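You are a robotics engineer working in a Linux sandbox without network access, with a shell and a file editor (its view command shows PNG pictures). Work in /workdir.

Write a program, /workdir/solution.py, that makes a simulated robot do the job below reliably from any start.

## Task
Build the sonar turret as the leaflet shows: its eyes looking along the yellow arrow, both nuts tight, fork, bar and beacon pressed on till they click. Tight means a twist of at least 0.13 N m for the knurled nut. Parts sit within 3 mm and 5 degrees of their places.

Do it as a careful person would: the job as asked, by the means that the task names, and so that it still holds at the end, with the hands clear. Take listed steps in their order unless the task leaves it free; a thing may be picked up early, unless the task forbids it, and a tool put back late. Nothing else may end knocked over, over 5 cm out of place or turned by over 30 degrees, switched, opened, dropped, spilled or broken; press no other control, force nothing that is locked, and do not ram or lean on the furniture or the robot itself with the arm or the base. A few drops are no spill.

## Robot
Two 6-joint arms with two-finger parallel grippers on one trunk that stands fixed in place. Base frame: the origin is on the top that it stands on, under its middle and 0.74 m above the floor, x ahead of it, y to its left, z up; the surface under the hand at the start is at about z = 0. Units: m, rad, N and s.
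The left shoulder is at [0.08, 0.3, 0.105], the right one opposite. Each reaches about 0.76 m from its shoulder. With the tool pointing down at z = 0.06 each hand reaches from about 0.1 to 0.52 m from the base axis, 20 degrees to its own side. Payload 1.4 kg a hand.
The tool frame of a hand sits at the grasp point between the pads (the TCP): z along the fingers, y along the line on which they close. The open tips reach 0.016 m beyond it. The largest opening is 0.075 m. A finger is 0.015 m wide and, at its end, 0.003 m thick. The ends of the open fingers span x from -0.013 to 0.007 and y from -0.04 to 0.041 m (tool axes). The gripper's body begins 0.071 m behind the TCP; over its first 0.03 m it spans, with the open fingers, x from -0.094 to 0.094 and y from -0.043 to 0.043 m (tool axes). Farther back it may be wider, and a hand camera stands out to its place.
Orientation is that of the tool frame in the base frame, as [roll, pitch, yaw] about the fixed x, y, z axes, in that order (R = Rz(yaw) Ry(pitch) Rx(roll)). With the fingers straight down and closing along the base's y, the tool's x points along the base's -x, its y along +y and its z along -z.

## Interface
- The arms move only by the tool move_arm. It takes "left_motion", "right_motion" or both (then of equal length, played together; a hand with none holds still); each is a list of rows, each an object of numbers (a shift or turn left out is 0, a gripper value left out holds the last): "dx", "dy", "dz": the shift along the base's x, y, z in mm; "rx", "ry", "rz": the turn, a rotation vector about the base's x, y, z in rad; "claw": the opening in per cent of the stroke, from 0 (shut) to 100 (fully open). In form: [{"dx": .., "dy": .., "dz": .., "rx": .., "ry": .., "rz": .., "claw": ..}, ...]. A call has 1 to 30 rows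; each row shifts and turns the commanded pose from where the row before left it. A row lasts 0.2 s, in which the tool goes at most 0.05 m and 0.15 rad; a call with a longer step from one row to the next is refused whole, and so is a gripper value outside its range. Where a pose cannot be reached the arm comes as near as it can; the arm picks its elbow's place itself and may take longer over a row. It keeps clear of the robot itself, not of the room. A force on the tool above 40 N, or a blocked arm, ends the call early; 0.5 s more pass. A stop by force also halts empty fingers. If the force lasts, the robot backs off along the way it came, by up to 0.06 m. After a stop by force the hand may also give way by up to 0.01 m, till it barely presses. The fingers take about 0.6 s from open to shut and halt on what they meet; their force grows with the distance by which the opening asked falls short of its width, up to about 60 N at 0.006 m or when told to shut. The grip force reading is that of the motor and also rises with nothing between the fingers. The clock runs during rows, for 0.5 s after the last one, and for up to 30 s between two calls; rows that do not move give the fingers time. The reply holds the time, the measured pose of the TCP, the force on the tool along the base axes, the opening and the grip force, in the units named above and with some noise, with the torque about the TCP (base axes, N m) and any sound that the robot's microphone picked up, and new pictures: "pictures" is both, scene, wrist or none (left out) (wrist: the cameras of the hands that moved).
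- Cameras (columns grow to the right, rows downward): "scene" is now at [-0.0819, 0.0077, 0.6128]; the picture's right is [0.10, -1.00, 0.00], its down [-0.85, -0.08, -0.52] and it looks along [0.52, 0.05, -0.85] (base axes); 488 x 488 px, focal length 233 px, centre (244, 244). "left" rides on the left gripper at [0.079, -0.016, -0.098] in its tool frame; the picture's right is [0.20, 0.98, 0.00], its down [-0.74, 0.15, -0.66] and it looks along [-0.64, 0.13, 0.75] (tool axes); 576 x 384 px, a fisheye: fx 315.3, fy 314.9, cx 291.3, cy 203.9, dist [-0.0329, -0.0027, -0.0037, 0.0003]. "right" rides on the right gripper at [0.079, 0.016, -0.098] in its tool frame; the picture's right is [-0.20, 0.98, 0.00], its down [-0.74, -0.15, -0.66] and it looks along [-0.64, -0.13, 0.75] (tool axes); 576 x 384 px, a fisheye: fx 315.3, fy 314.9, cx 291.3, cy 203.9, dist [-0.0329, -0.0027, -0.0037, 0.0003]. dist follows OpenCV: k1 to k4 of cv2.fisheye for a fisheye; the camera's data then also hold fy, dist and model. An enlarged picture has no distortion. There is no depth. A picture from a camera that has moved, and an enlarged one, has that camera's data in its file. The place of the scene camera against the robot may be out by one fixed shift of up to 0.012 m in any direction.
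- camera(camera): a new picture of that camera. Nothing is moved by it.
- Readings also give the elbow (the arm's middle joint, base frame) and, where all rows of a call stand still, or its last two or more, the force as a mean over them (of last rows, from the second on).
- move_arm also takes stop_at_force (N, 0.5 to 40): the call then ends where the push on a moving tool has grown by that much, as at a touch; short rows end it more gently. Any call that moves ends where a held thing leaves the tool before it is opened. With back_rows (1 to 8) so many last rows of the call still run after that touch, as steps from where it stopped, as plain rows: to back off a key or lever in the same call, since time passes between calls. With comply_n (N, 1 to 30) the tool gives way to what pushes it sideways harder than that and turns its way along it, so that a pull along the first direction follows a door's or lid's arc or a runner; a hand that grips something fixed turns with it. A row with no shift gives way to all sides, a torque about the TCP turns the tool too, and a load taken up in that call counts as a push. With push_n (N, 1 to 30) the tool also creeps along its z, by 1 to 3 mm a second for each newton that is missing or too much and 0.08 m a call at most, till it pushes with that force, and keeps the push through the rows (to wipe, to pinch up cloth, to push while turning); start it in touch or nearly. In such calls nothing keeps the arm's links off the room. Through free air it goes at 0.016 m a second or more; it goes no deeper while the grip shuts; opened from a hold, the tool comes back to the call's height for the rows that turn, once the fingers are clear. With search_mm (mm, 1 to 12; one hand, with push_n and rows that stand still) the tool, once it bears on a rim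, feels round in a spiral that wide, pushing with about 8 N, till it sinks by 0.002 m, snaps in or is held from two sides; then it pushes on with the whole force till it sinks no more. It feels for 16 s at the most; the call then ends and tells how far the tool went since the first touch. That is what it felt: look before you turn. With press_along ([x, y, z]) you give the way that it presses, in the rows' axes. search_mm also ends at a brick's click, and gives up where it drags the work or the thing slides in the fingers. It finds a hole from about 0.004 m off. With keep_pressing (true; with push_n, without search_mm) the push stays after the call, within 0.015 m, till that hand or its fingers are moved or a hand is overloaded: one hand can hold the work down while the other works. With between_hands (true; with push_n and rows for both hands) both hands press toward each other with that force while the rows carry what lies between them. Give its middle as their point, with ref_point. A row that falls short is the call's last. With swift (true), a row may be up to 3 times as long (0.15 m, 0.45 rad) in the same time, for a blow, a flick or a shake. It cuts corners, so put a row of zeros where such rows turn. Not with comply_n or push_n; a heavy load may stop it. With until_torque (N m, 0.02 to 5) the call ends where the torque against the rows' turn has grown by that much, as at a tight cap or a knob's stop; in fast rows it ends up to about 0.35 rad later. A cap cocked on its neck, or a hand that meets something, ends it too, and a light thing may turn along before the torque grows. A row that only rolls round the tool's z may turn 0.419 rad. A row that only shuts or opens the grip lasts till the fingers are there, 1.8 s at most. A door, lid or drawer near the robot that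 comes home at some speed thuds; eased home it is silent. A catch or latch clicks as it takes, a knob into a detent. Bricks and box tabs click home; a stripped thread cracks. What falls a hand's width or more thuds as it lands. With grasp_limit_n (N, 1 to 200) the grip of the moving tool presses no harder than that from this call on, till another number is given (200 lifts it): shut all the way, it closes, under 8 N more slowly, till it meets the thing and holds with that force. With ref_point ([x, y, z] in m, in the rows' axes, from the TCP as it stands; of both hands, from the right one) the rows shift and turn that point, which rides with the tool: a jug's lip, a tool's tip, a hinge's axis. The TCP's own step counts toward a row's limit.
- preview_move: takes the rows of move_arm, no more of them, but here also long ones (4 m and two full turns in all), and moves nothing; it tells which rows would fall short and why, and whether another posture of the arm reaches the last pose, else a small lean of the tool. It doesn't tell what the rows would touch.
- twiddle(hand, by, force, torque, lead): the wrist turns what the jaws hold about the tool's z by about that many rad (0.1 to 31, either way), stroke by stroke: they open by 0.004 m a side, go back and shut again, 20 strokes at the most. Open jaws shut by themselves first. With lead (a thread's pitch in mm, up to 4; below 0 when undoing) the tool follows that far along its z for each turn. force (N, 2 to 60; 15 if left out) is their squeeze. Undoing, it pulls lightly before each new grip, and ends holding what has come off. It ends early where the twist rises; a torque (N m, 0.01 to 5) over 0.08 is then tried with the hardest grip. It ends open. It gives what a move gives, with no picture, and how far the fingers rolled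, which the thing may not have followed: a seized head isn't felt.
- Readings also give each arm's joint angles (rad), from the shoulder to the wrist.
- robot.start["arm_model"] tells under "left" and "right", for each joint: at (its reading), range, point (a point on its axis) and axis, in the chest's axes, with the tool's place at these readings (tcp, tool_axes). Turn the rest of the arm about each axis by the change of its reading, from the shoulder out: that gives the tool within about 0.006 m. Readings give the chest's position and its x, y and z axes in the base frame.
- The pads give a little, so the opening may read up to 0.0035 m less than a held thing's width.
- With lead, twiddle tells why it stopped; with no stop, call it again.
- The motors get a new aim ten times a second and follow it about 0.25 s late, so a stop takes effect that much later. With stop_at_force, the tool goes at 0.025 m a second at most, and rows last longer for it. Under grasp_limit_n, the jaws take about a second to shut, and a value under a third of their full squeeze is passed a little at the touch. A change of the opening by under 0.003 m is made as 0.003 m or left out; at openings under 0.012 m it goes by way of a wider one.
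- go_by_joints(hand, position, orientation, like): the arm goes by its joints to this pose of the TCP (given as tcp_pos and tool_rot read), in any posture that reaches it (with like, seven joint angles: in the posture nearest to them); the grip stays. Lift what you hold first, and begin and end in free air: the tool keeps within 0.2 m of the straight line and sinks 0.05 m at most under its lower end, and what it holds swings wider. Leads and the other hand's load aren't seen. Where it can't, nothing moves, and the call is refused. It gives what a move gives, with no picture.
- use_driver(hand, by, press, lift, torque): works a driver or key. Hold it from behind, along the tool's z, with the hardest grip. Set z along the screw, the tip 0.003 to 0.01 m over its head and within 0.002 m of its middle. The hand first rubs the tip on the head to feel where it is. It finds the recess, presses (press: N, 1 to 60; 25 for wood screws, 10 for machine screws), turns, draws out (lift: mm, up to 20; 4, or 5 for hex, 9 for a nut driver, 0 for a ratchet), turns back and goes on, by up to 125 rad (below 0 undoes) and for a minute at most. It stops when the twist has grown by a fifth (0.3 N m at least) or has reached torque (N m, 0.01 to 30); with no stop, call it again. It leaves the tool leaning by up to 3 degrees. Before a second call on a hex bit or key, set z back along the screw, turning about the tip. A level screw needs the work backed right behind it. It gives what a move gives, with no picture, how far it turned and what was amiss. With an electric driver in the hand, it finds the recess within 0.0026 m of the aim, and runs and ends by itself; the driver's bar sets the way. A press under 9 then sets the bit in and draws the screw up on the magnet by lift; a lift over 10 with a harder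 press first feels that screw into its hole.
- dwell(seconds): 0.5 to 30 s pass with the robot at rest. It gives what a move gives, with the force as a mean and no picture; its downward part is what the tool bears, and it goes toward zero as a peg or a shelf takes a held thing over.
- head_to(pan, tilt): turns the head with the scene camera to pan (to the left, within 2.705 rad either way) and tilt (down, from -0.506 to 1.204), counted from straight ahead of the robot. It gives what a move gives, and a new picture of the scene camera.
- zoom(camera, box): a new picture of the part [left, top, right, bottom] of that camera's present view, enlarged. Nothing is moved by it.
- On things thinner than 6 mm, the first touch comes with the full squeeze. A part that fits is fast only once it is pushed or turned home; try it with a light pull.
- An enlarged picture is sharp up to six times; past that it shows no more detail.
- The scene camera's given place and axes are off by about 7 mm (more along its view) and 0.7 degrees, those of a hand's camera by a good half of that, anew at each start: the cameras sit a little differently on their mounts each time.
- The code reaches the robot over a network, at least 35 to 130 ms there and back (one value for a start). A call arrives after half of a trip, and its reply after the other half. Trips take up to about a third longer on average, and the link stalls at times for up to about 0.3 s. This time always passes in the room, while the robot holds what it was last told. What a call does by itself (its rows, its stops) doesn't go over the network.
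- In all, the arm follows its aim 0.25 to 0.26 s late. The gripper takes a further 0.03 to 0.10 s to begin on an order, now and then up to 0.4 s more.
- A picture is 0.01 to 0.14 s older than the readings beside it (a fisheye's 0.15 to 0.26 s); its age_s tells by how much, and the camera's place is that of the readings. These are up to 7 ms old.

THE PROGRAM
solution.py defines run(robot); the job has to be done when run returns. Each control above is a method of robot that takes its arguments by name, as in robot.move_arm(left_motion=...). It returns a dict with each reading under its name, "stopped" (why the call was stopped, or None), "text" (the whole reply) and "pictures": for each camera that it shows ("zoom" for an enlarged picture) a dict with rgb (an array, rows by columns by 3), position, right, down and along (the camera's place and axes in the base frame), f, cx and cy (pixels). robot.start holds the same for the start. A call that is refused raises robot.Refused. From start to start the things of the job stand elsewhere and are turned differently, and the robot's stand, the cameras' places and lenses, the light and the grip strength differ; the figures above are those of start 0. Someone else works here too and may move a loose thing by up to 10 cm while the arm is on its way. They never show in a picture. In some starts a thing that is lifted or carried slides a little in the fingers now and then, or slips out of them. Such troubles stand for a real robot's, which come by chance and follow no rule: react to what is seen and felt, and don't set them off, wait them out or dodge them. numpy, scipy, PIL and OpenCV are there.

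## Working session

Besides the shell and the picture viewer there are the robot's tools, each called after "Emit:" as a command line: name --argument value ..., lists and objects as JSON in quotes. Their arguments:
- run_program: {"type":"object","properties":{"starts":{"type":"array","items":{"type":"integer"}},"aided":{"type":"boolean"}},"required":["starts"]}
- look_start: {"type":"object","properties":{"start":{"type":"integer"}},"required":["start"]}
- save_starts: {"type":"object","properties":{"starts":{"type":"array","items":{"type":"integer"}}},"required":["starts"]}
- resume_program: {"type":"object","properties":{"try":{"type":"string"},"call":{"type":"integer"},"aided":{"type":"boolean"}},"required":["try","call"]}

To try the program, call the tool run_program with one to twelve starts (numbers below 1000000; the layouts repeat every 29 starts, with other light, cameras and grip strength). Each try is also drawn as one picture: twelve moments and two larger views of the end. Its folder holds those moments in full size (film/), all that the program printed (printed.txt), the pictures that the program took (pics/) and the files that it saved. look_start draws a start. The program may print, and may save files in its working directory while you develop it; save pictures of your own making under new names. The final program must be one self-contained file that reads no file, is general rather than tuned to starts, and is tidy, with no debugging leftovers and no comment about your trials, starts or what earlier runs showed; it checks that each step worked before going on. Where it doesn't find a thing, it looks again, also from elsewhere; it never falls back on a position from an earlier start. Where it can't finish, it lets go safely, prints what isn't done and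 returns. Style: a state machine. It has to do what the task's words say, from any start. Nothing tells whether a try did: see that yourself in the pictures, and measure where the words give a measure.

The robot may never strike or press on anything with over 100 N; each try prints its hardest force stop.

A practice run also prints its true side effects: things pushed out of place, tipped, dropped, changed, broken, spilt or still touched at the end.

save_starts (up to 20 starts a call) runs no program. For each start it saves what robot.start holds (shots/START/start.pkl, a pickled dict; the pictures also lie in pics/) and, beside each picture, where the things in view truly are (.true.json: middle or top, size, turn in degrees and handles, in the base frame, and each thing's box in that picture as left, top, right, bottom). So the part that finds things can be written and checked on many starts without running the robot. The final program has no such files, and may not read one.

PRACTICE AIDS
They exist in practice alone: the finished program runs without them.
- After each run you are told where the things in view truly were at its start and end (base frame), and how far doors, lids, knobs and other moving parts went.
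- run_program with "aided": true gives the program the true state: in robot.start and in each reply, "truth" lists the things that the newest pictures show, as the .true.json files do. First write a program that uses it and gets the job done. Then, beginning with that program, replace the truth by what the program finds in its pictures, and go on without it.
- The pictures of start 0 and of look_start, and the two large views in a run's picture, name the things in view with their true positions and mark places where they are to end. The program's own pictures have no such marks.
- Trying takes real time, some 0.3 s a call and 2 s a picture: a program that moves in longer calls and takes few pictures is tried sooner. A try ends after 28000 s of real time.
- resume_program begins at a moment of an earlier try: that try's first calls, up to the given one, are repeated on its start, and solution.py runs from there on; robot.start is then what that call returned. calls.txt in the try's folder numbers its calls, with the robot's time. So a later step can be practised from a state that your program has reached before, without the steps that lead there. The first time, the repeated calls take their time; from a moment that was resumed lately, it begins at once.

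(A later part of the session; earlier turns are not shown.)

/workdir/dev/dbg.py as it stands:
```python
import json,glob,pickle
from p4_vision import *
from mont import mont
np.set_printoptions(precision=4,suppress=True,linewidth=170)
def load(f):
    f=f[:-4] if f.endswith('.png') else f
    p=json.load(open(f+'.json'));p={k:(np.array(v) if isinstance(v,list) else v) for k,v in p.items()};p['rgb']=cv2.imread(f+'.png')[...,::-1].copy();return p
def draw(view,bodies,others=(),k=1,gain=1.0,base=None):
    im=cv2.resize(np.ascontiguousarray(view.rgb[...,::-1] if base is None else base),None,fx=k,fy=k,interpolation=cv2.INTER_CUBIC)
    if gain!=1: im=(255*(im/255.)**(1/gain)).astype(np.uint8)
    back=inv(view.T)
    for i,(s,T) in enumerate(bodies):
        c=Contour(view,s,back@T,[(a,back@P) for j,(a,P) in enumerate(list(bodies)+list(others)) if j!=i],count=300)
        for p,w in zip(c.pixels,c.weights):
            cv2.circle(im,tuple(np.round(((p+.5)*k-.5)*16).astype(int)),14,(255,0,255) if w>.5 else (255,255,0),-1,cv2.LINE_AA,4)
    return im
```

```bash
cd /workdir; cat dev/p4_vision.py dev/p5_kin.py
```

```text
from p2_shape import *


# ---------------------------------------------------------------- pictures and edge fitting

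BOARD_TINT = np.array([-0.37, -0.2], np.float32)


class View:
    """An enlarged (pinhole) picture with the pose of its camera."""

    def __init__(self, picture, T=None, bias=0.0):
        self.rgb = picture['rgb']
        self.f = picture['f']
        self.centre = np.array([picture['cx'], picture['cy']]) - 0.5
        self.T = camera_pose(picture) if T is None else T
        self.size = np.array(self.rgb.shape[1::-1])
        self.smooth = cv2.GaussianBlur(np.sqrt(self.rgb.astype(np.float32) + 4), (0, 0), 0.8)
        levels = np.log(self.smooth ** 2 + 4)
        tint = levels[..., ::2] - levels[..., 1:2]
        sample = tint[::4, ::4].reshape(-1, 2)
        board = (np.abs(sample - BOARD_TINT - (-0.05, 0)) < (0.22, 0.13)).all(1)
        self.bias = np.median(sample[board], 0) - BOARD_TINT if board.mean() > 0.03 else bias
        self.tint = tint - self.bias

    def mask(self, colour):
        """Where the picture has a colour, by its red and blue against its green."""
        red, blue = self.tint[..., 0], self.tint[..., 1]
        if colour == 'blue':
            return (blue > 0.25) & (red < -0.15)
        if colour == 'red':
            return (red > 0.65) & (blue > -0.55)
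        if colour in ('orange', 'brass'):
            reddish = red > np.where(self.rgb[..., 0] > 240, 0.3, 0.43)
            return reddish & (blue < -0.5) if colour == 'orange' else ~reddish & (blue < -0.62)
        if colour == 'green':
            return (red < -0.25) & (np.abs(blue + 0.2) < 0.1)
        return (np.abs(red) < 0.13) & (np.abs(blue - 0.02) < 0.16)

    def around(self, point, radius):
        """The part of the view that shows a ball in the room."""
        half = 1.3 * self.f * radius / apply(inv(self.T), point)[2]
        (left, top), (right, bottom) = np.clip(self.project(point) + [[-half], [half]], 0, self.size).astype(int)
        part = copy.copy(self)
        part.rgb, part.smooth, part.tint = (a[top:bottom, left:right] for a in (self.rgb, self.smooth, self.tint))
        part.centre, part.size = self.centre - (left, top), np.array([right - left, bottom - top])
        return part

    def project(self, points):
        """Of points in the room."""
        return self.pixels(apply(inv(self.T), points))

    def on_level(self, pixels, z):
        """Where the pixels' rays meet the height z."""
        rays = self.rays(pixels) @ self.T[:3, :3].T
        return self.T[:3, 3] + rays * (z - self.T[2, 3]) / np.minimum(rays[..., 2:], -1e-3)

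    def pixels(self, points):
        """Of points in the camera's frame."""
        return self.centre + self.f * points[..., :2] / np.maximum(points[..., 2:], 1e-3)

    def rays(self, pixels):
        flat = (np.asarray(pixels, float) - self.centre) / self.f
        return unit(np.concatenate([flat, np.ones_like(flat[..., :1])], -1))

    def shows(self, pixels, border=3):
        return ((pixels > border) & (pixels < self.size - 1 - border)).all(-1)


def camera_pose(picture):
    u, _, vt = np.linalg.svd(np.array([picture['right'], picture['down'], picture['along']]).T)
    return pose(u @ vt, picture['position'])


class Contour:
    """Samples of the edges that a shape at pose T (camera's frame) shows in a view."""

    def __init__(self, view, shape, T, others=(), count=350):
        eye = inv(T)[:3, 3]
        segments, owners, printed = [], [], []
        for k, solid in enumerate(shape.solids):
            flat = view.pixels(apply(T, solid.vertices)).astype(np.float32)
            hull = solid.vertices[cv2.convexHull(flat, returnPoints=False)[:, 0]]
            creases = solid.edges[(np.einsum('nij,nj->ni', solid.edges[:, 2:],
                                             unit(eye - solid.edges[:, 0])) > 0.1).all(1)]
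            segments += [np.stack([hull, np.roll(hull, -1, 0)], 1), creases[:, :2]]
            owners.append(np.full(len(hull) + len(creases), k))
            printed += [np.zeros(len(hull), bool), (creases[:, 2] == creases[:, 3]).all(1)]
        segments, owners, printed = np.vstack(segments), np.concatenate(owners), np.concatenate(printed)
        ends = view.pixels(apply(T, segments))
        lengths = np.minimum(norm(ends[:, 1] - ends[:, 0]), view.size.max()) + 1e-6
        marks = np.cumsum(lengths)
        stations = np.arange(0.5, marks[-1], max(2.0, marks[-1] / (2 * count)))
        i = np.searchsorted(marks, stations)
        part = ((marks[i] - stations) / lengths[i])[:, None]
        points = segments[i, 1] + part * (segments[i, 0] - segments[i, 1])
        across = unit(ends[i, 1] - ends[i, 0])[:, ::-1] * (1, -1)
        seen = apply(T, points)
        pixels, distance = view.pixels(seen), norm(seen)
        step = across * (0.12 * MM * view.f / distance)[:, None]
        bodies = [(shape, T)] + list(others)
        depth, which, normals = (a.reshape(2, len(i), *a.shape[1:]) for a in
                                 cast(bodies, view.rays(np.vstack([pixels - step, pixels + step]))))
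        colours = np.array([s.colour for body, _ in bodies for s in body.solids] + [''])[which]
        in_front = (which != owners[i]) & (depth < distance - 0.6 * MM)
        in_front |= (which == owners[i]) & printed[i] & (depth < distance - 1.5 * MM)
        leap = np.abs(np.minimum(depth[0], 9) - np.minimum(depth[1], 9)) > 2 * MM
        two_colours = colours[0] != colours[1]
        bend = (normals[0] * normals[1]).sum(1) < 0.9
        keep = view.shows(pixels) & ~in_front.any(0) & (printed[i] | leap | two_colours | bend)
        self.points, self.pixels, self.across = points[keep], pixels[keep], across[keep]
        self.weights = np.where(two_colours | printed[i], 1.0, 0.35)[keep]


def edge_profiles(view, pixels, across, reach):
    """Strength of the colour change along each sample's normal, for offsets -reach..reach."""
    offsets = np.arange(-reach - 1, reach + 2, dtype=np.float32)
    along = across[:, ::-1] * (1, -1)
    total = 0
    for side in (-1.5, 0, 1.5):
        at = ((pixels + side * along)[:, None] + offsets[:, None] * across[:, None]).astype(np.float32)
        total = total + cv2.remap(view.smooth, at, None, cv2.INTER_LINEAR, borderMode=cv2.BORDER_REPLICATE)
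    return norm(total[:, 2:] - total[:, :-2]) / 6


def match_edges(view, contour, reach):
    """For each sample the offset to the likeliest edge within reach, and a trust from 0 to 1."""
    strength = edge_profiles(view, contour.pixels, contour.across, reach + 1)
    left, middle, right = strength[:, :-2], strength[:, 1:-1], strength[:, 2:]
    offsets = np.arange(-reach, reach + 1)
    merit = ((middle >= left) & (middle > right)) * np.sqrt(middle) * np.exp(-(offsets / reach) ** 2)
    rows, best = np.arange(len(merit)), merit.argmax(1)
    a, b, c = left[rows, best], middle[rows, best], right[rows, best]
    fine = np.clip(0.5 * (a - c) / np.minimum(a - 2 * b + c, -1e-6), -0.5, 0.5)
    return offsets[best] + fine, np.clip((b - 0.08) / 0.25, 0, 1) * (merit[rows, best] > 0)


def pixel_jacobian(view, seen, across, about):
    """How far samples move along their normals as the body shifts, and turns about a point."""
    slope = view.f / seen[:, 2:] * np.c_[across, -(across * seen[:, :2]).sum(1) / seen[:, 2]]
    return np.c_[slope, np.cross(seen - about, slope)]


def fit(shape, T, views, others=(), reaches=(8, 5, 3, 2), firm=(0.02, 0.02, 0.02, 0.5, 0.5, 0.5), prior=None):
    """Moves a shape until its edges lie on those of the views. Gives the pose and the share of
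    its edges that were found. The pose is drawn toward prior (else T) with the spreads in firm."""
    prior = T if prior is None else prior
    stiffness = np.diag(1 / np.square(firm)) if np.ndim(firm) == 1 else firm
    share = 0.0
    for reach in reaches:
        matched = []
        for view in views:
            back = inv(view.T)
            contour = Contour(view, shape, back @ T, [(s, back @ P) for s, P in others])
            if len(contour.points) > 5:
                offsets, trust = match_edges(view, contour, reach)
                matched.append((view, contour, contour.pixels + offsets[:, None] * contour.across, trust))
        if not matched:
            return T, 0.0
        for spread in np.array([1, 0.5, 0.3, 0.25]) * reach + 0.2:
            middle = apply(T, shape.centre)
            off = difference(prior @ shift(shape.centre), T @ shift(shape.centre))
            H, g, found, total = stiffness.copy(), stiffness @ off, 0.0, 0.0
            for view, contour, targets, trust in matched:
                back = inv(view.T)
                seen = apply(back @ T, contour.points)
                error = ((targets - view.pixels(seen)) * contour.across).sum(1)
                J = pixel_jacobian(view, seen, contour.across, apply(back, middle))
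                J = J @ np.kron(np.eye(2), back[:3, :3])
                w = contour.weights * trust / (1 + (error / spread) ** 2) ** 2 / (4 * spread ** 2)
                H += J.T @ (J * w[:, None])
                g += J.T @ (w * error)
                found += (contour.weights * np.minimum(2 * trust, 1) * np.exp(-(error / 1.5) ** 2)).sum()
                total += contour.weights.sum()
            step = np.linalg.solve(H, g)
            T = shift(step[:3]) @ turn(step[3:], middle) @ T
            share = found / total
    return T, share


def edge_maps(view, scale):
    """Blurred edge strength in a picture reduced by scale, for eight directions of the normal."""
    small = cv2.resize(view.smooth, None, fx=1 / scale, fy=1 / scale, interpolation=cv2.INTER_AREA)
    gx, gy = (cv2.Sobel(small, cv2.CV_32F, *order) / 8 for order in ((1, 0), (0, 1)))
    maps = []
    for a in np.arange(8) * np.pi / 8:
        c, s = np.float32(np.cos(a)), np.float32(np.sin(a))
        strength = np.maximum(norm(c * gx + s * gy) - norm(c * gy - s * gx), 0)
        maps.append(cv2.GaussianBlur(strength / (strength + 0.4), (0, 0), 0.8))
    return np.array(maps)


def slide(view, shape, poses, others=(), reach=60, scale=3):
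    """Shifts each pose across the view to where its edges agree best; gives (merit, pose), best first."""
    n = int(reach / scale)
    maps = np.pad(edge_maps(view, scale), ((0, 0), (n + 1, n + 1), (n + 1, n + 1)))
    windows = np.lib.stride_tricks.sliding_window_view(maps, (2 * n + 1, 2 * n + 1), (1, 2))
    back, results = inv(view.T), []
    for T in poses:
        contour = Contour(view, shape, back @ T, [(s, back @ P) for s, P in others], count=200)
        if len(contour.points) < 10:
            continue
        bins = np.round(np.arctan2(*contour.across.T[::-1]) * 8 / np.pi).astype(int) % 8
        u, v = np.round((contour.pixels.T + 0.5) / scale + 0.5).astype(int)
        merit = np.tensordot(contour.weights, windows[bins, v, u], 1) / contour.weights.sum()
        dv, du = np.unravel_index(merit.argmax(), merit.shape)
        middle = apply(back @ T, contour.points.mean(0))
        moved = view.rays(view.pixels(middle) + scale * np.array([du - n, dv - n])) * norm(middle)
        results.append((merit.max(), shift(view.T[:3, :3] @ (moved - middle)) @ T))
    return sorted(results, key=lambda result: -result[0])
from p1_geom import *


# ---------------------------------------------------------------- the arms' linkage
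# Joints: swivel, shoulder, elbow, wrist pitch, wrist yaw, roll; at zero the upper arm
# stands upright and the rest points ahead.

LINKS = np.array([(0, 0, 0), (0.02, 0, 0), (0, 0, 0.264), (0.245, 0, 0.06), (0.074, 0, 0), (0, 0, 0)])
AXES = np.array([Z, Y, Y, Y, Z, X])
TOOL = pose(np.array([Z, Y, -X]), (0.1664, 0, -0.044))
LOWEST = np.array([-2.58, -1.536, -1.536, -1.536, -1.536, -2.059])
HIGHEST = np.array([2.58, 2.059, 1.483, 1.536, 1.536, 2.059])
BASES = {'left': np.array([0.06, 0.3, 0.105]), 'right': np.array([0.06, -0.3, 0.105])}


def joint_frames(base, q):
    """The frame after each joint, and last the tool's."""
    frames = [shift(base)]
    for link, axis, angle in zip(LINKS, AXES, q):
        frames.append(frames[-1] @ pose(rot(axis * angle), link))
    return np.array(frames[1:] + [frames[-1] @ TOOL])


def forward(base, q):
    return joint_frames(base, q)[-1]


def inverse(base, T):
    """Joint angles for a tool pose, or None where it is too far."""
    x, y, z = (T[:3, 3] - base - T[:3, :3] @ (TOOL[:3, 3] @ TOOL[:3, :3])).tolist()
    swivel = math.atan2(y, x)
    R = rot(-swivel * Z) @ T[:3, :3]
    pitch, yaw = math.atan2(-R[2, 2], R[0, 2]), math.asin(max(-1, min(1, R[1, 2])))
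    roll = math.atan2(R[1, 0], R[1, 1])
    upper, fore, crook = LINKS[2, 2], math.hypot(*LINKS[3]), math.atan2(LINKS[3, 2], LINKS[3, 0])
    out = math.hypot(x, y) - LINKS[1, 0] - LINKS[4, 0] * math.cos(pitch)
    up = z + LINKS[4, 0] * math.sin(pitch)
    cosine = (out * out + up * up - upper * upper - fore * fore) / (2 * upper * fore)
    if abs(cosine) > 1:
        return None
    bend = math.acos(cosine)
    shoulder = math.atan2(out, up) - math.atan2(fore * math.sin(bend), upper + fore * cosine)
    elbow = bend + crook - math.pi / 2
    wrist = (pitch - shoulder - elbow + math.pi) % (2 * math.pi) - math.pi
    return np.array([swivel, shoulder, elbow, wrist, yaw, roll])


def leeway(q):
    """How far the joints are from their nearest stop; below zero where the pose is out of reach."""
    return -1.0 if q is None else min((q - LOWEST).min(), (HIGHEST - q).min())


def jacobian(frames, point):
    """Shift of a point of the tool, and its turn, for each joint."""
    axes = np.einsum('nij,nj->ni', frames[:6, :3, :3], AXES)
    return np.c_[np.cross(axes, point - frames[:6, :3, 3]), axes].T
```

```bash
cd /workdir; cat dev/p6_find.py; cat dev/x_survey.py; cat dev/fing.py
```

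```text
from p3_parts import *
from p4_vision import *


# ---------------------------------------------------------------- the room as a map of heights

class Terrain:
    """The height of whatever stands on each millimetre of the desk."""

    CORNER, CELLS = np.array([-0.4, -0.75]), np.array([1400, 1650])

    def __init__(self, heights=None):
        self.heights = np.zeros(self.CELLS, np.float32) if heights is None else heights

    def cells(self, points):
        return np.clip((points[..., :2] - self.CORNER) / MM, 0, self.CELLS - 1).astype(int)

    def clearances(self, points):
        cells = self.cells(points)
        return points[..., 2] - self.heights[cells[..., 0], cells[..., 1]]

    def stamp(self, shape, T):
        """Adds a shape, as seen from far above."""
        corners = self.cells(apply(T, shape.vertices))
        (x0, y0), (x1, y1) = corners.min(0), corners.max(0) + 1
        eye = np.array([*T[:2, 3], 100.0])
        rays = unit(np.pad(np.mgrid[x0:x1, y0:y1].reshape(2, -1).T * MM + MM / 2 + self.CORNER,
                           ((0, 0), (0, 1))) - eye)
        tops = eye[2] + rays[:, 2] * cast([(shape, shift(-eye) @ T)], rays)[0]
        np.maximum(self.heights[x0:x1, y0:y1], tops.reshape(x1 - x0, y1 - y0), self.heights[x0:x1, y0:y1],
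                   casting='unsafe')

    def widened(self, millimetres):
        disc = cv2.getStructuringElement(cv2.MORPH_ELLIPSE, (2 * millimetres + 1,) * 2)
        return Terrain(cv2.dilate(self.heights, disc))

    def rest(self, shape, T, along=Z):
        """The pose, shifted along an upward direction till the shape just touches."""
        for _ in range(1 if along is Z else 3):
            T = shift(-along / along[2] * self.clearances(apply(T, shape.skin)).min()) @ T
        return T


# ---------------------------------------------------------------- finding the board and the parts

def stitch(tiles):
    """One picture from enlarged pictures of the same camera."""
    centres = np.array([(tile['cx'], tile['cy']) for tile in tiles])
    centre = centres.max(0)
    width, height = (centre - centres.min(0) + len(tiles[0]['rgb'])).astype(int)
    rgb = np.full((height, width, 3), 128, np.uint8)
    for tile, own in zip(tiles, centres):
        scale = tiles[0]['f'] / tile['f']
        warp = np.c_[scale * np.eye(2), centre - scale * own + (scale - 1) / 2]
        cv2.warpAffine(tile['rgb'], warp, (width, height), rgb, cv2.INTER_LINEAR, cv2.BORDER_TRANSPARENT)
    return dict(tiles[0], rgb=rgb, cx=centre[0], cy=centre[1])


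def blobs(mask, opening=3):
    """The pixels of each connected patch, largest first."""
    mask = cv2.morphologyEx(mask.astype(np.uint8), cv2.MORPH_OPEN, np.ones((opening, opening)))
    count, labels, stats, _ = cv2.connectedComponentsWithStats(mask)
    patches = [np.argwhere(labels[y:y + h, x:x + w] == k)[:, ::-1] + (x, y)
               for k, (x, y, w, h, area) in enumerate(stats) if k and area > 20]
    return sorted(patches, key=len, reverse=True)


def outline_board(view):
    """The board's rough pose from its green, and how large it appears against its true size."""
    patches = blobs(view.mask('green'), 1 + 2 * int(view.f / 300 + 0.5))
    if not patches:
        return None, 0.0
    pixels = np.vstack([patch for patch in patches if len(patch) > len(patches[0]) / 10])
    middle, sides, degrees = cv2.minAreaRect(view.on_level(pixels, BOARD_TOP)[:, :2].astype(np.float32))
    yaw = degrees * DEG + (np.pi / 2 if sides[0] < sides[1] else 0)
    yaw += np.pi * (rot(yaw * Z)[:2, 1] @ middle < 0)
    return pose(rot(yaw * Z), (*middle, 0)), sum(sides) / (BOARD.high - BOARD.low)[:2].sum()


def level_on_board(view):
    """Corrects the view's camera pose so that the board lies level on the desk. Gives the
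    board's pose and the share of its edges that were found."""
    T, scale = outline_board(view)
    eye = view.T[:3, 3]
    T = shift((T[:3, 3] - eye) * (1 / scale - 1)) @ T
    T, share = fit(BOARD, T, [view], reaches=(14, 10, 6, 3, 2, 2), firm=np.full(6, 0.02))
    level = pose(rot(swing(T[:3, 2], Z)) @ T[:3, :3], T[:3, 3] * (1, 1, 0))
    view.T = level @ inv(T) @ view.T
    return level, share


SURE, PLAUSIBLE = 0.72, 0.5


class Kind:
    """What a part looks like: its telling colour and how much of it shows (mm²), the ways up on
    which it rests, and the half turns that leave it the same (alike) or nearly so (twins)."""

    def __init__(self, name, colour, area, ups, alike=(), twins=(), is_round=False):
        self.name, self.shape, self.colour, self.is_round = name, SHAPES[name], colour, is_round
        self.area, self.ups = area * MM ** 2, unit(ups)
        self.alike, self.twins = ([np.eye(4)] + [turn(np.pi * axis, self.shape.centre * where) for axis in axes]
                                  for axes, where in ((alike, Z), (twins, 1)))
        self.coloured = np.array([solid.colour == colour for solid in self.shape.solids] + [False])

    @functools.cache
    def attitudes(self, leaning):
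        """Turns in which it may lie: flat, or else leaning on something."""
        leans = [lean * d for lean in (0.4, 0.8) for d in circle(Z, 4)] if leaning else [ORIGIN]
        found = []
        for up, lean, yaw in itertools.product(self.ups, leans, np.arange(0, 360, 15) * DEG):
            R = rot(yaw * Z) @ rot(lean) @ rot(swing(up, Z))
            if not found or self.turn_from(np.array(found), R).min() > 10 * DEG:
                found.append(R)
        return found

    def turn_from(self, A, B):
        """The angle between attitudes, leaving aside turns that make no difference."""
        if self.is_round:
            return np.arccos(np.clip(A[..., :3, 2] @ B[:3, 2], -1, 1))
        traces = [(A[..., :3, :3] * (B[:3, :3] @ S[:3, :3])).sum((-1, -2)) for S in self.alike]
        return np.arccos(np.clip((np.max(traces, 0) - 1) / 2, -1, 1))


KINDS = {kind.name: kind for kind in (
    Kind('foot', 'grey', 12000, [Z], twins=[Z]),
    Kind('servo', 'blue', 1700, [Z, Y, -Y, (0.96, 0, 0.27), (-0.96, 0, 0.27)], twins=[Z]),
    Kind('plate', 'steel', 2700, [Z], alike=[Z]),
    Kind('nut', 'brass', 350, [Z, -Z, Y], twins=[X], is_round=True),
    Kind('fork', 'orange', 1200, [(0, 1, -0.07), Z], alike=[Z]),
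    Kind('sensor', 'blue', 800, [Y, -Y, (0, 0.39, 0.92), (0, 0.45, -0.89)], twins=[Y]),
    Kind('bar', 'orange', 1100, [Z, -Z, Y], alike=[Z]),
    Kind('beacon', 'red', 280, [(0, 1, -0.05)], is_round=True))}


def silhouettes(view, bodies, border=2):
    mask = np.zeros(view.size[::-1], np.uint8)
    for shape, T in bodies:
        for solid in shape.solids:
            seen = apply(inv(view.T) @ T, solid.vertices)
            if seen[:, 2].min() > 0.02:
                cv2.fillConvexPoly(mask, cv2.convexHull(view.pixels(seen).astype(np.int32)), 1)
    return cv2.dilate(mask, np.ones((2 * border + 1,) * 2)) > 0


def colour_agreement(kind, view, T, others=()):
    """How well the places where the part would show its colour match those where the view does."""
    back = inv(view.T)
    corners = view.project(apply(T, kind.shape.vertices))
    low, high = corners.min(0), corners.max(0)
    pixels = grid(*np.linspace(low - (high - low) * 0.1, high + (high - low) * 0.1, 36).T)
    pixels = pixels[view.shows(pixels)]
    which = cast([(kind.shape, back @ T)] + [(s, back @ P) for s, P in others], view.rays(pixels))[1]
    free = which < len(kind.shape.solids)
    expected = kind.coloured[which[free]]
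    seen = view.mask(kind.colour)[tuple(np.round(pixels[free]).astype(int).T[::-1])]
    return (expected & seen).sum() / max((expected | seen).sum(), 1)


def best_fit(kind, view, poses, reach, others=(), tries=5):
    """The best of several rough poses, each slid by up to reach (m) and fitted: (merit, pose)."""
    per_mm = view.f * MM / norm(apply(poses[0], kind.shape.centre) - view.T[:3, 3])
    scale = max(1, round(per_mm * 1.2))
    ranked = slide(view, kind.shape, poses, others, reach * per_mm / MM, scale)
    ranked = sorted(ranked[:3 * tries], key=lambda r: -r[0] - 0.3 * colour_agreement(kind, view, r[1], others))
    results = [(0.0, poses[0])]
    for _, T in ranked[:tries]:
        T, share = fit(kind.shape, T, [view], others, (2 * scale + 1, scale + 2, 3, 2), (0.01,) * 3 + (0.3,) * 3)
        results.append((0.6 * share + 0.4 * colour_agreement(kind, view, T, others), T))
    return max(results, key=lambda result: result[0])


def recognise(kind, view, patch, ground, others=(), leaning=False):
    """The pose that best explains a patch of the part's colour: (merit, pose)."""
    ray = view.T[:3, :3] @ view.rays(patch.mean(0))
    middle = Shape([s for s in kind.shape.solids if s.colour == kind.colour]).centre
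    spot = view.on_level(patch.mean(0), 0.02)
    poses = [ground.rest(kind.shape, pose(R, spot - R @ middle), -ray) for R in kind.attitudes(leaning)]
    near = view.around(spot, kind.shape.radius + 0.03)
    merit, T = best_fit(kind, near, poses, 0.25 * kind.shape.radius + 3 * MM, others, 12 if leaning else 5)
    return merit, ground.rest(kind.shape, T, -ray)


def detect(view, names, ground, known, allowed):
    """Finds the named parts among what the known bodies leave unexplained, at places that
    allowed(point) accepts. Gives (name, pose, merit) for those that it finds."""
    names, known, found = list(names), list(known), []
    for colour in ('grey', 'steel', 'blue', 'orange', 'red', 'brass'):
        tried = {}
        while kinds := {KINDS[name] for name in names if KINDS[name].colour == colour}:
            mask = view.mask(colour) & ~silhouettes(view, known)
            for patch in blobs(mask, int(view.f / 50) if colour == 'grey' else 3):
                spot = view.on_level(patch.mean(0), 0.02)
                area = len(patch) * (apply(inv(view.T), spot)[2] / view.f) ** 2
                near = [(s, P) for s, P in known if norm(apply(P, s.centre) - spot) < s.radius + 0.05]
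                for kind in kinds:
                    key = kind.name, len(patch), *patch[0]
                    if key not in tried and allowed(spot) and 0.15 < area / kind.area < 2.4:
                        tried[key] = recognise(kind, view, patch, ground, near), (kind, view, patch, ground, near)
            if max((merit for (merit, _), _ in tried.values()), default=1) < SURE:
                for key, (flat, case) in tried.items():
                    if case:
                        tried[key] = max(flat, recognise(*case, leaning=True), key=lambda r: r[0]), None
            best = max(tried, key=lambda key: tried[key][0][0], default=None)
            if best is None or tried[best][0][0] < PLAUSIBLE:
                break
            merit, T = tried[best][0]
            names.remove(best[0])
            found.append((best[0], T, merit))
            known.append((SHAPES[best[0]], T))
            tried = {key: tried[key] for key in tried if key[1:] != best[1:] and key[0] in names}
    return found
import sys;sys.path.insert(0,'/workdir/dev')
from p5_kin import *
import pickle
def tool(r,h): return pose(Rotation.from_euler('xyz',r[h+'_tool_rot']).as_matrix(),r[h+'_tcp_pos'])
def rows(h,qs):
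    out=[]
    for a,b in zip(qs,qs[1:]):
        n=1
        while True:
            P=[forward(BASES[h],a+(b-a)*k/n) for k in range(n+1)]
            D=np.array([difference(B,A) for A,B in zip(P,P[1:])])
            if norm(D[:,:3]).max()<.048 and norm(D[:,3:]).max()<.145:break
            n+=1
        out+=[dict(zip(('dx','dy','dz','rx','ry','rz'),(d*[1000,1000,1000,1,1,1]).tolist())) for d in D]
    return out
def run(robot):
    r=robot.start;data={'start':{k:v for k,v in r.items() if k!='pictures'}}
    B=[t for t in r['truth'] if 'board' in t['name']][0];TB=pose(rot(Z*B['yaw']*DEG),B['centre'])
    q={h:inverse(BASES[h],tool(r,h)) for h in BASES}
    data['K']={h:inv(tool(r,h))@pose(np.array([p['right'],p['down'],p['along']]).T,p['position']) for h,p in r['pictures'].items() if h in BASES}
    def play(h,R):
        for i in range(0,len(R),30):
            r=robot.move_arm(**{h+'_motion':R[i:i+30]})
            if r['stopped']:print(r['stopped'])
        return r
    fold=np.array([0,-1.0,.7,1.25,0,0])
    play('left',rows('left',[q['left'],np.array([0,-.3,-0.1,1.4,0,0]),np.array([0,-.25,-1.05,1.3,0,0])]))
    play('right',rows('right',[q['right'],fold]))
    c=TB[:3,3]
    r=robot.head_to(pan=float(np.arctan2(c[1],c[0]+.13)),tilt=1.0)
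    p=r['pictures']['scene'];data['scene']=p;data['truth']=r['truth']
    P=apply(TB,grid((-.36,.36),(-.27,.17),(0,)))
    d=(P-p['position'])@np.array([p['right'],p['down'],p['along']]).T
    uv=d[:,:2]/d[:,2:]*p['f']+244
    side=488*p['f']/1050
    lo,hi=np.maximum(uv.min(0),0),np.minimum(uv.max(0),488)
    n=np.ceil((hi-lo)/(side-2)).astype(int);o=np.clip((lo+hi)/2-n*(side-2)/2,0,488-n*(side-2)-2)
    hull=cv2.convexHull(uv.astype(np.float32));data['tiles']=[]
    for i,j in grid(range(n[0]),range(n[1])):
        a=o+np.array([i,j])*(side-2)
        if cv2.intersectConvexConvex(hull,cv2.convexHull((a+side*grid((0,1),(0,1))).astype(np.float32)))[0]<30:continue
        data['tiles'].append(robot.zoom(camera='scene',box=[*a.tolist(),*(a+side).tolist()])['pictures']['zoom'])
    data['fingers']=[]
    for h in BASES:
        for claw in (100,45):
            robot.move_arm(**{h+'_motion':[{'claw':claw},{},{},{}]})
            r=robot.move_arm(**{h+'_motion':[{}]})
            z=robot.zoom(camera=h,box=[161,124,421,384])['pictures']['zoom']
            data['fingers'].append((h,r[h+'_grip_width'],tool(r,h),z))
    pickle.dump(data,open('survey.pkl','wb'))
from dbg import *
from scipy.spatial import cKDTree
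names='xb t0 z1 x1 t1 xb1 g1 x2 t2 xb2 g2 g0 r'.split()
P=np.array([-4.83,2.77,-3.46,6.73,5.56,-22.48,0.22,6.16,18.26,-56.62,2.84,-.15,.5])
def hand(p,w):
    xb,t0,z1,x1,t1,xb1,g1,x2,t2,xb2,g2,g0,r=p
    def sec(z,xf,xb,g,t,s):return [(xf,s*(w/2+g),z),(xf,s*(w/2+t),z),(xb,s*(w/2+g),z),(xb,s*(w/2+g+1.5),z)]
    S=[]
    for s in(-1,1):
        a,b,c=sec(16,7,xb,g0,t0,s),sec(z1,x1,xb1,g1,t1,s),sec(-36,x2,xb2,g2,t2,s)
        S+=[Solid(a+b,'black'),Solid(b+c,'black')]
    return Shape(S)
data=[]
for f in sorted(glob.glob('../runs/01[23]*/survey.pkl')):
    d=pickle.load(open(f,'rb'))
    for h in('left','right'):
        K=d['K'][h];u,_,vt=np.linalg.svd(K[:3,:3]);K=pose(u@vt,K[:3,3])
        data.append(dict(h=h,v=[(w*1e3,View(z,K)) for hh,w,T,z in d['fingers'] if hh==h],T=np.eye(4)))
def targets(e,reach):
    out=[]
    for w,v in e['v']:
        c=Contour(v,hand(P,w),inv(v.T)@e['T']);o,t=match_edges(v,c,reach);k=(t>.6)&(c.weights>.5)&(c.points[:,2]>-.024)
        out.append((c.pixels+o[:,None]*c.across)[k])
    return out
def resid(e,p,T,tg):
    r=[]
    for (w,v),t in zip(e['v'],tg):
        c=Contour(v,hand(p,w),inv(v.T)@T,count=600);k=c.weights>.5;i=cKDTree(c.pixels[k]).query(t)[1]
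        n=c.across[k][i];mid=np.where(c.points[k][i][:,1:2]>0,*[v.project(apply(T,np.array([-.006,s*(w/2+3)*MM,-.005]))) for s in(1,-1)])
        r.append(((t-c.pixels[k][i])*n).sum(1)*np.sign(((c.pixels[k][i]-mid)*n).sum(1)))
    return np.concatenate(r)
for e in data:
    w,v=e['v'][0];e['T']=slide(v,hand(P,w),[np.eye(4)],reach=50)[0][1]
free=list(range(12))
for it,reach in enumerate((12,8,5)+(3,)*16):
    Hp=np.diag(1/np.array([2,1,4,1,2,3,1,2,4,5,2,1.])**2);gp=np.zeros(12);rs=[];keep=[]
    for e in data:
        tg=targets(e,reach);r=resid(e,P,e['T'],tg);rs.append(np.median(abs(r)))
        Jk=np.array([(resid(e,P,nudge(e['T'],d),tg)-r)/d.sum() for d in np.diag([1e-4]*3+[1e-3]*3)]).T
        Jp=np.array([(resid(e,P+.1*np.eye(13)[k],e['T'],tg)-r)/.1 for k in free]).T if it>=2 else np.zeros((len(r),12))
        w=1/(1+(r/(.25*reach))**2)**2/4*(abs(Jp).max(1)<15)*(abs(Jk[:,:3]).max(1)<15e3)
        S=np.diag(1/np.array([.005]*3+[.007]*3)**2);A=np.linalg.inv(Jk.T@(w[:,None]*Jk)+S);b=-Jk.T@(w*r)-S@difference(e['T'],np.eye(4));C=Jk.T@(w[:,None]*Jp)
        Hp+=Jp.T@(w[:,None]*Jp)-C.T@A@C;gp+=-Jp.T@(w*r)-C.T@A@b;keep.append((A,b,C))
    dp=np.linalg.solve(Hp,gp);P[:12]+=dp
    for e,(A,b,C) in zip(data,keep):e['T']=nudge(e['T'],A@(b-C@dp))
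    print(it,np.median(rs).round(2),np.max(rs).round(2),dict(zip(names,P.round(2).tolist())),flush=True)
for h in('left','right'):
    D=np.array([difference(e['T'],np.eye(4)) for e in data if e['h']==h])*[1e3,1e3,1e3,57.3,57.3,57.3];print(h,D.mean(0),D.std(0))
print(np.sqrt(np.diag(keep[0][0]))*[1e3,1e3,1e3,57.3,57.3,57.3])
mont([draw(v,[(hand(P,w),e['T'])],gain=1.6)[:400] for e in data[6:9] for w,v in e['v']],'../pics/m.png',3,520)
```

View /workdir/start0/pics/000_scene.png

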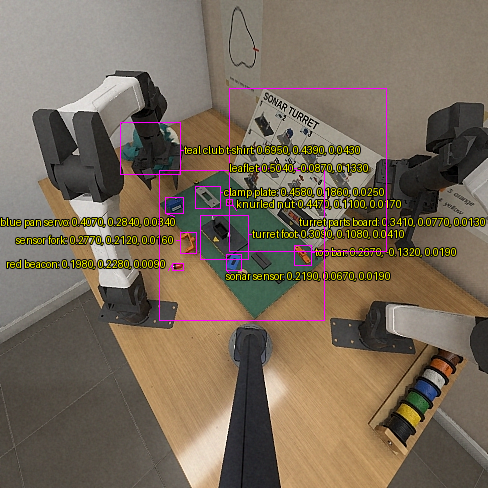

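```bash
cd /workdir; cat dev/dbg.py dev/mont.py dev/tdet.py dev/cal2.py; ls pics | head -80; ls runs; cat shots/0/pics/*scene*.true.json | head -c 3000
```

```text
import json,glob,pickle
from p4_vision import *
from mont import mont
np.set_printoptions(precision=4,suppress=True,linewidth=170)
def load(f):
    f=f[:-4] if f.endswith('.png') else f
    p=json.load(open(f+'.json'));p={k:(np.array(v) if isinstance(v,list) else v) for k,v in p.items()};p['rgb']=cv2.imread(f+'.png')[...,::-1].copy();return p
def draw(view,bodies,others=(),k=1,gain=1.0,base=None):
    im=cv2.resize(np.ascontiguousarray(view.rgb[...,::-1] if base is None else base),None,fx=k,fy=k,interpolation=cv2.INTER_CUBIC)
    if gain!=1: im=(255*(im/255.)**(1/gain)).astype(np.uint8)
    back=inv(view.T)
    for i,(s,T) in enumerate(bodies):
        c=Contour(view,s,back@T,[(a,back@P) for j,(a,P) in enumerate(list(bodies)+list(others)) if j!=i],count=300)
        for p,w in zip(c.pixels,c.weights):
            cv2.circle(im,tuple(np.round(((p+.5)*k-.5)*16).astype(int)),14,(255,0,255) if w>.5 else (255,255,0),-1,cv2.LINE_AA,4)
    return im
import sys,cv2,numpy as np
def mont(files,out,cols=3,size=None):
    ims=[cv2.imread(f) if isinstance(f,str) else f for f in files]
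    if size: ims=[cv2.resize(i,(size,int(size*i.shape[0]/i.shape[1])),interpolation=cv2.INTER_AREA) for i in ims]
    H=max(i.shape[0] for i in ims);W=max(i.shape[1] for i in ims)
    rows=(len(ims)+cols-1)//cols
    M=np.zeros((rows*H,cols*W,3),np.uint8)
    for k,i in enumerate(ims):
        i=i.copy()
        if isinstance(files[k],str): cv2.putText(i,files[k].split('/')[-1][:-4],(3,14),0,0.5,(0,255,255),1)
        M[k//cols*H:k//cols*H+i.shape[0],k%cols*W:k%cols*W+i.shape[1]]=i
    cv2.imwrite(out,M)
if __name__=='__main__':
    mont(sys.argv[4:],sys.argv[1],int(sys.argv[2]),int(sys.argv[3]) or None)
from dbg import *
from p6_find import *
import time,sys
NM={'turret foot':'foot','blue pan servo':'servo','clamp plate':'plate','knurled nut':'nut','sensor fork':'fork','sonar sensor':'sensor','top bar':'bar','red beacon':'beacon'}
ims=[]
for f in sorted(glob.glob('../runs/'+(sys.argv[1] if len(sys.argv)>1 else '01[23]*')+'/survey.pkl')):
    d=pickle.load(open(f,'rb'));v=View(stitch(d['tiles']))
    B=[t for t in d['start']['truth'] if 'board' in t['name']][0];TB=pose(rot(Z*B['yaw']*DEG),B['centre'][:2]+[0])
    t0=time.time();T,sh=level_on_board(v);v.T=TB@inv(T)@v.T
    g=Terrain();g.stamp(BOARD,TB);g.stamp(HOLDERS,TB);g.stamp(RISERS,TB)
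    def allowed(p):
        x,y,_=apply(inv(TB),p);return abs(x)<.37 and -.28<y<(.15 if abs(x)<.24 else .25)
    res=detect(v,list(NM.values())+['nut'],g,[(HOLDERS,TB)],allowed)
    line=f'{f[8:19]} {time.time()-t0:.0f}s n={len(res)} '
    tr=d['start']['truth']+d['truth']
    for n,T,m in res:
        c=apply(T,SHAPES[n].centre);t=min([t for t in tr if NM.get(t['name'])==n],key=lambda t:norm(c-t['centre']))
        tilt=np.arccos(T[2,2])/DEG;yaw=np.arctan2(T[1,0],T[0,0])/DEG;per=180 if n in('plate','bar','fork') else 360
        dy=0 if KINDS[n].is_round else (yaw-t['yaw']+per/2)%per-per/2
        e=norm(c-t['centre'])*1e3
        line+=f'{n[:3]} {m:.2f}'+(f' [{e:.0f}mm {tilt-t["tilt"]:.0f} {dy:.0f}]' if e>2.5 or abs(tilt-t['tilt'])>5 or abs(dy)>4 else '')+' | '
        if m<.65 or e>2.5 or abs(tilt-t['tilt'])>8 or abs(dy)>6:
            w=v.around(c,SHAPES[n].radius+.004);ims.append(cv2.resize(draw(w,[(SHAPES[n],T)],k=4),(220,220),interpolation=cv2.INTER_AREA));cv2.putText(ims[-1],f'{f[17:19]} {n} {m:.2f}',(3,14),0,.5,(0,255,255))
    print(line,flush=True)
if ims:mont(ims[:42],'../pics/m.png',7)
from dbg import *
from lib0 import ik,fk,tcp,SIDE
import lib0,sys
from scipy.optimize import least_squares
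def grav(q):
    # torque at joints 2..6 per unit tip weight
    out=[]
    for i in range(6):
        d=np.zeros(6);d[i]=1e-4
        f=lambda q:(fk('left',q)@[-.044,0,-.11,1])[2]
        out.append(-(f(q+d)-f(q))/1e-4)
    return np.array(out)
for run in sys.argv[1:]:
    out,cam=pickle.load(open(f'cal_{run}.pkl','rb'))
    out=[o for o in out if o[3]>0.55]
    Q=np.array([ik(o[0],tcp(o[1],o[0])) for o in out]);G=np.array([grav(q) for q in Q])
    K=np.median([inv(tcp(o[1],o[0]))@o[5] for o in out],0)
    print(run,len(out),'cmd-read',np.std([difference(o[4],tcp(o[1],o[0])) for o in out],0)*1000,np.mean([difference(o[4],tcp(o[1],o[0])) for o in out],0)*1000)
    def res(x,mode):
        R=[]
        for o,q,g in zip(out,Q,G):
            dq=x[:6].copy()
            if mode>=2:dq+=x[18:24]*g
            if mode>=3:dq+=x[24:30]*np.tanh(g/0.005)
            if mode>=4:dq+=x[30:36]*(q-Q.mean(0))
            P=pose(rot(x[15:18]),x[12:15])@fk(o[0],q+dq)@K@pose(rot(x[9:12]),x[6:9])
            Tt=shift([0,-.07,.22])
            R.append(difference(o[2]@Tt,P@Tt)*[1000,1000,1000,300,300,300])
        return np.array(R)
    print('raw',np.sqrt((res(np.zeros(36),0)**2).mean(0))/[1,1,1,5.236,5.236,5.236])
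    for mode in (1,2,3,4):
        s=least_squares(lambda x:np.r_[res(x,mode).ravel(),x/np.r_[[.05]*6,[.004]*3,[.007]*3,[.0007]*3,[.002,.002,.006],[.2]*6,[.02]*6,[.02]*6]],np.zeros(36),loss='soft_l1')
        print(mode,np.sqrt((res(s.x,mode)**2).mean(0))/[1,1,1,5.236,5.236,5.236],'off',s.x[:6]/DEG,'cam',s.x[6:9]*1000,s.x[9:12]/DEG)
        if mode>1:print('     flex',s.x[18:24]/DEG,'lash',s.x[24:30]/DEG,'scale',s.x[30:36])
fit_bar.png
fit_beacon.png
fit_foot.png
fit_fork.png
fit_nut.png
fit_plate.png
fit_sensor.png
fit_servo.png
m.png
m1.png
m2.png
m3.png
m4.png
m5.png
002_start1
004_start2
005_start0
006_start0
007_start0
008_start1
009_start3
010_start25
011_start0
011_start10
011_start44
012_start0
012_start2
012_start7
013_start31
013_start32
013_start33
013_start34
013_start35
013_start36
013_start38
013_start44
013_start48
013_start49
013_start50
013_start54
{"time_s": 0.0, "things": [{"name": "turret foot", "centre": [0.309, 0.108, 0.041], "size": [0.14, 0.084, 0.059], "yaw": -135.0, "tilt": 0, "foot_top_z": [0.011, 0.07], "box": [200, 215, 248, 259]}, {"name": "blue pan servo", "centre": [0.407, 0.284, 0.034], "size": [0.054, 0.02, 0.046], "yaw": -52.0, "tilt": 0, "foot_top_z": [0.011, 0.057], "box": [165, 197, 183, 213]}, {"name": "clamp plate", "centre": [0.458, 0.186, 0.025], "size": [0.102, 0.036, 0.004], "yaw": -135.0, "tilt": 0, "foot_top_z": [0.023, 0.027], "box": [195, 186, 220, 208]}, {"name": "sonar sensor", "centre": [0.219, 0.067, 0.019], "size": [0.046, 0.016, 0.027], "yaw": 166.0, "tilt": 87, "foot_top_z": [0.011, 0.028], "box": [226, 254, 241, 270]}, {"name": "knurled nut", "centre": [0.53, 0.24, 0.017], "size": [0.02, 0.02, 0.012], "yaw": 31.0, "tilt": 0, "foot_top_z": [0.011, 0.023]}, {"name": "knurled nut", "centre": [0.447, 0.11, 0.017], "size":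 [0.02, 0.02, 0.012], "yaw": 5.0, "tilt": 0, "foot_top_z": [0.011, 0.023], "box": [226, 199, 232, 205]}, {"name": "sensor fork", "centre": [0.277, 0.212, 0.016], "size": [0.058, 0.016, 0.048], "yaw": -152.0, "tilt": 115, "foot_top_z": [-0.004, 0.036], "box": [180, 232, 196, 253]}, {"name": "top bar", "centre": [0.267, -0.132, 0.019], "size": [0.062, 0.016, 0.016], "yaw": -144.0, "tilt": 0, "foot_top_z": [0.011, 0.027], "box": [294, 245, 311, 265]}, {"name": "red beacon", "centre": [0.198, 0.228, 0.009], "size": [0.018, 0.018, 0.032], "yaw": -177.0, "tilt": 93, "foot_top_z": [-0.003, 0.02], "box": [172, 263, 183, 270]}, {"name": "turret parts board", "centre": [0.341, 0.077, 0.013], "size": [0.5, 0.27, 0.025], "yaw": -135.0, "tilt": 0, "foot_top_z": [0.0, 0.025], "box": [159, 170, 324, 320]}, {"name": "leaflet", "centre": [0.504, -0.087, 0.133], "size": [0.42, 0.193, 0.265], "yaw": -135.0, "tilt": 0, "foot_top_z": [0.0, 0.265], "box": [229, 88, 386, 251]}, {"name": "teal club t-shirt", "centre": [0.695, 0.439, 0.043], "corners": [[0.572, 0.385, 0.005], [0.681, 0.329, 0.054], [0.824, 0.469, 0.004], [0.663, 0.58, 0.002]], "top_z": 0.129, "own_corners": [[0.779, 0.532, 0.009], [0.692, 0.413, 0.002], [0.69, 0.582, 0.003], [0.797, 0.453, 0.001]], "lies_open": 0.13, "neck": [0.583, 0.367, 0.011], "box": [120, 122, 180, 174]}]}
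```

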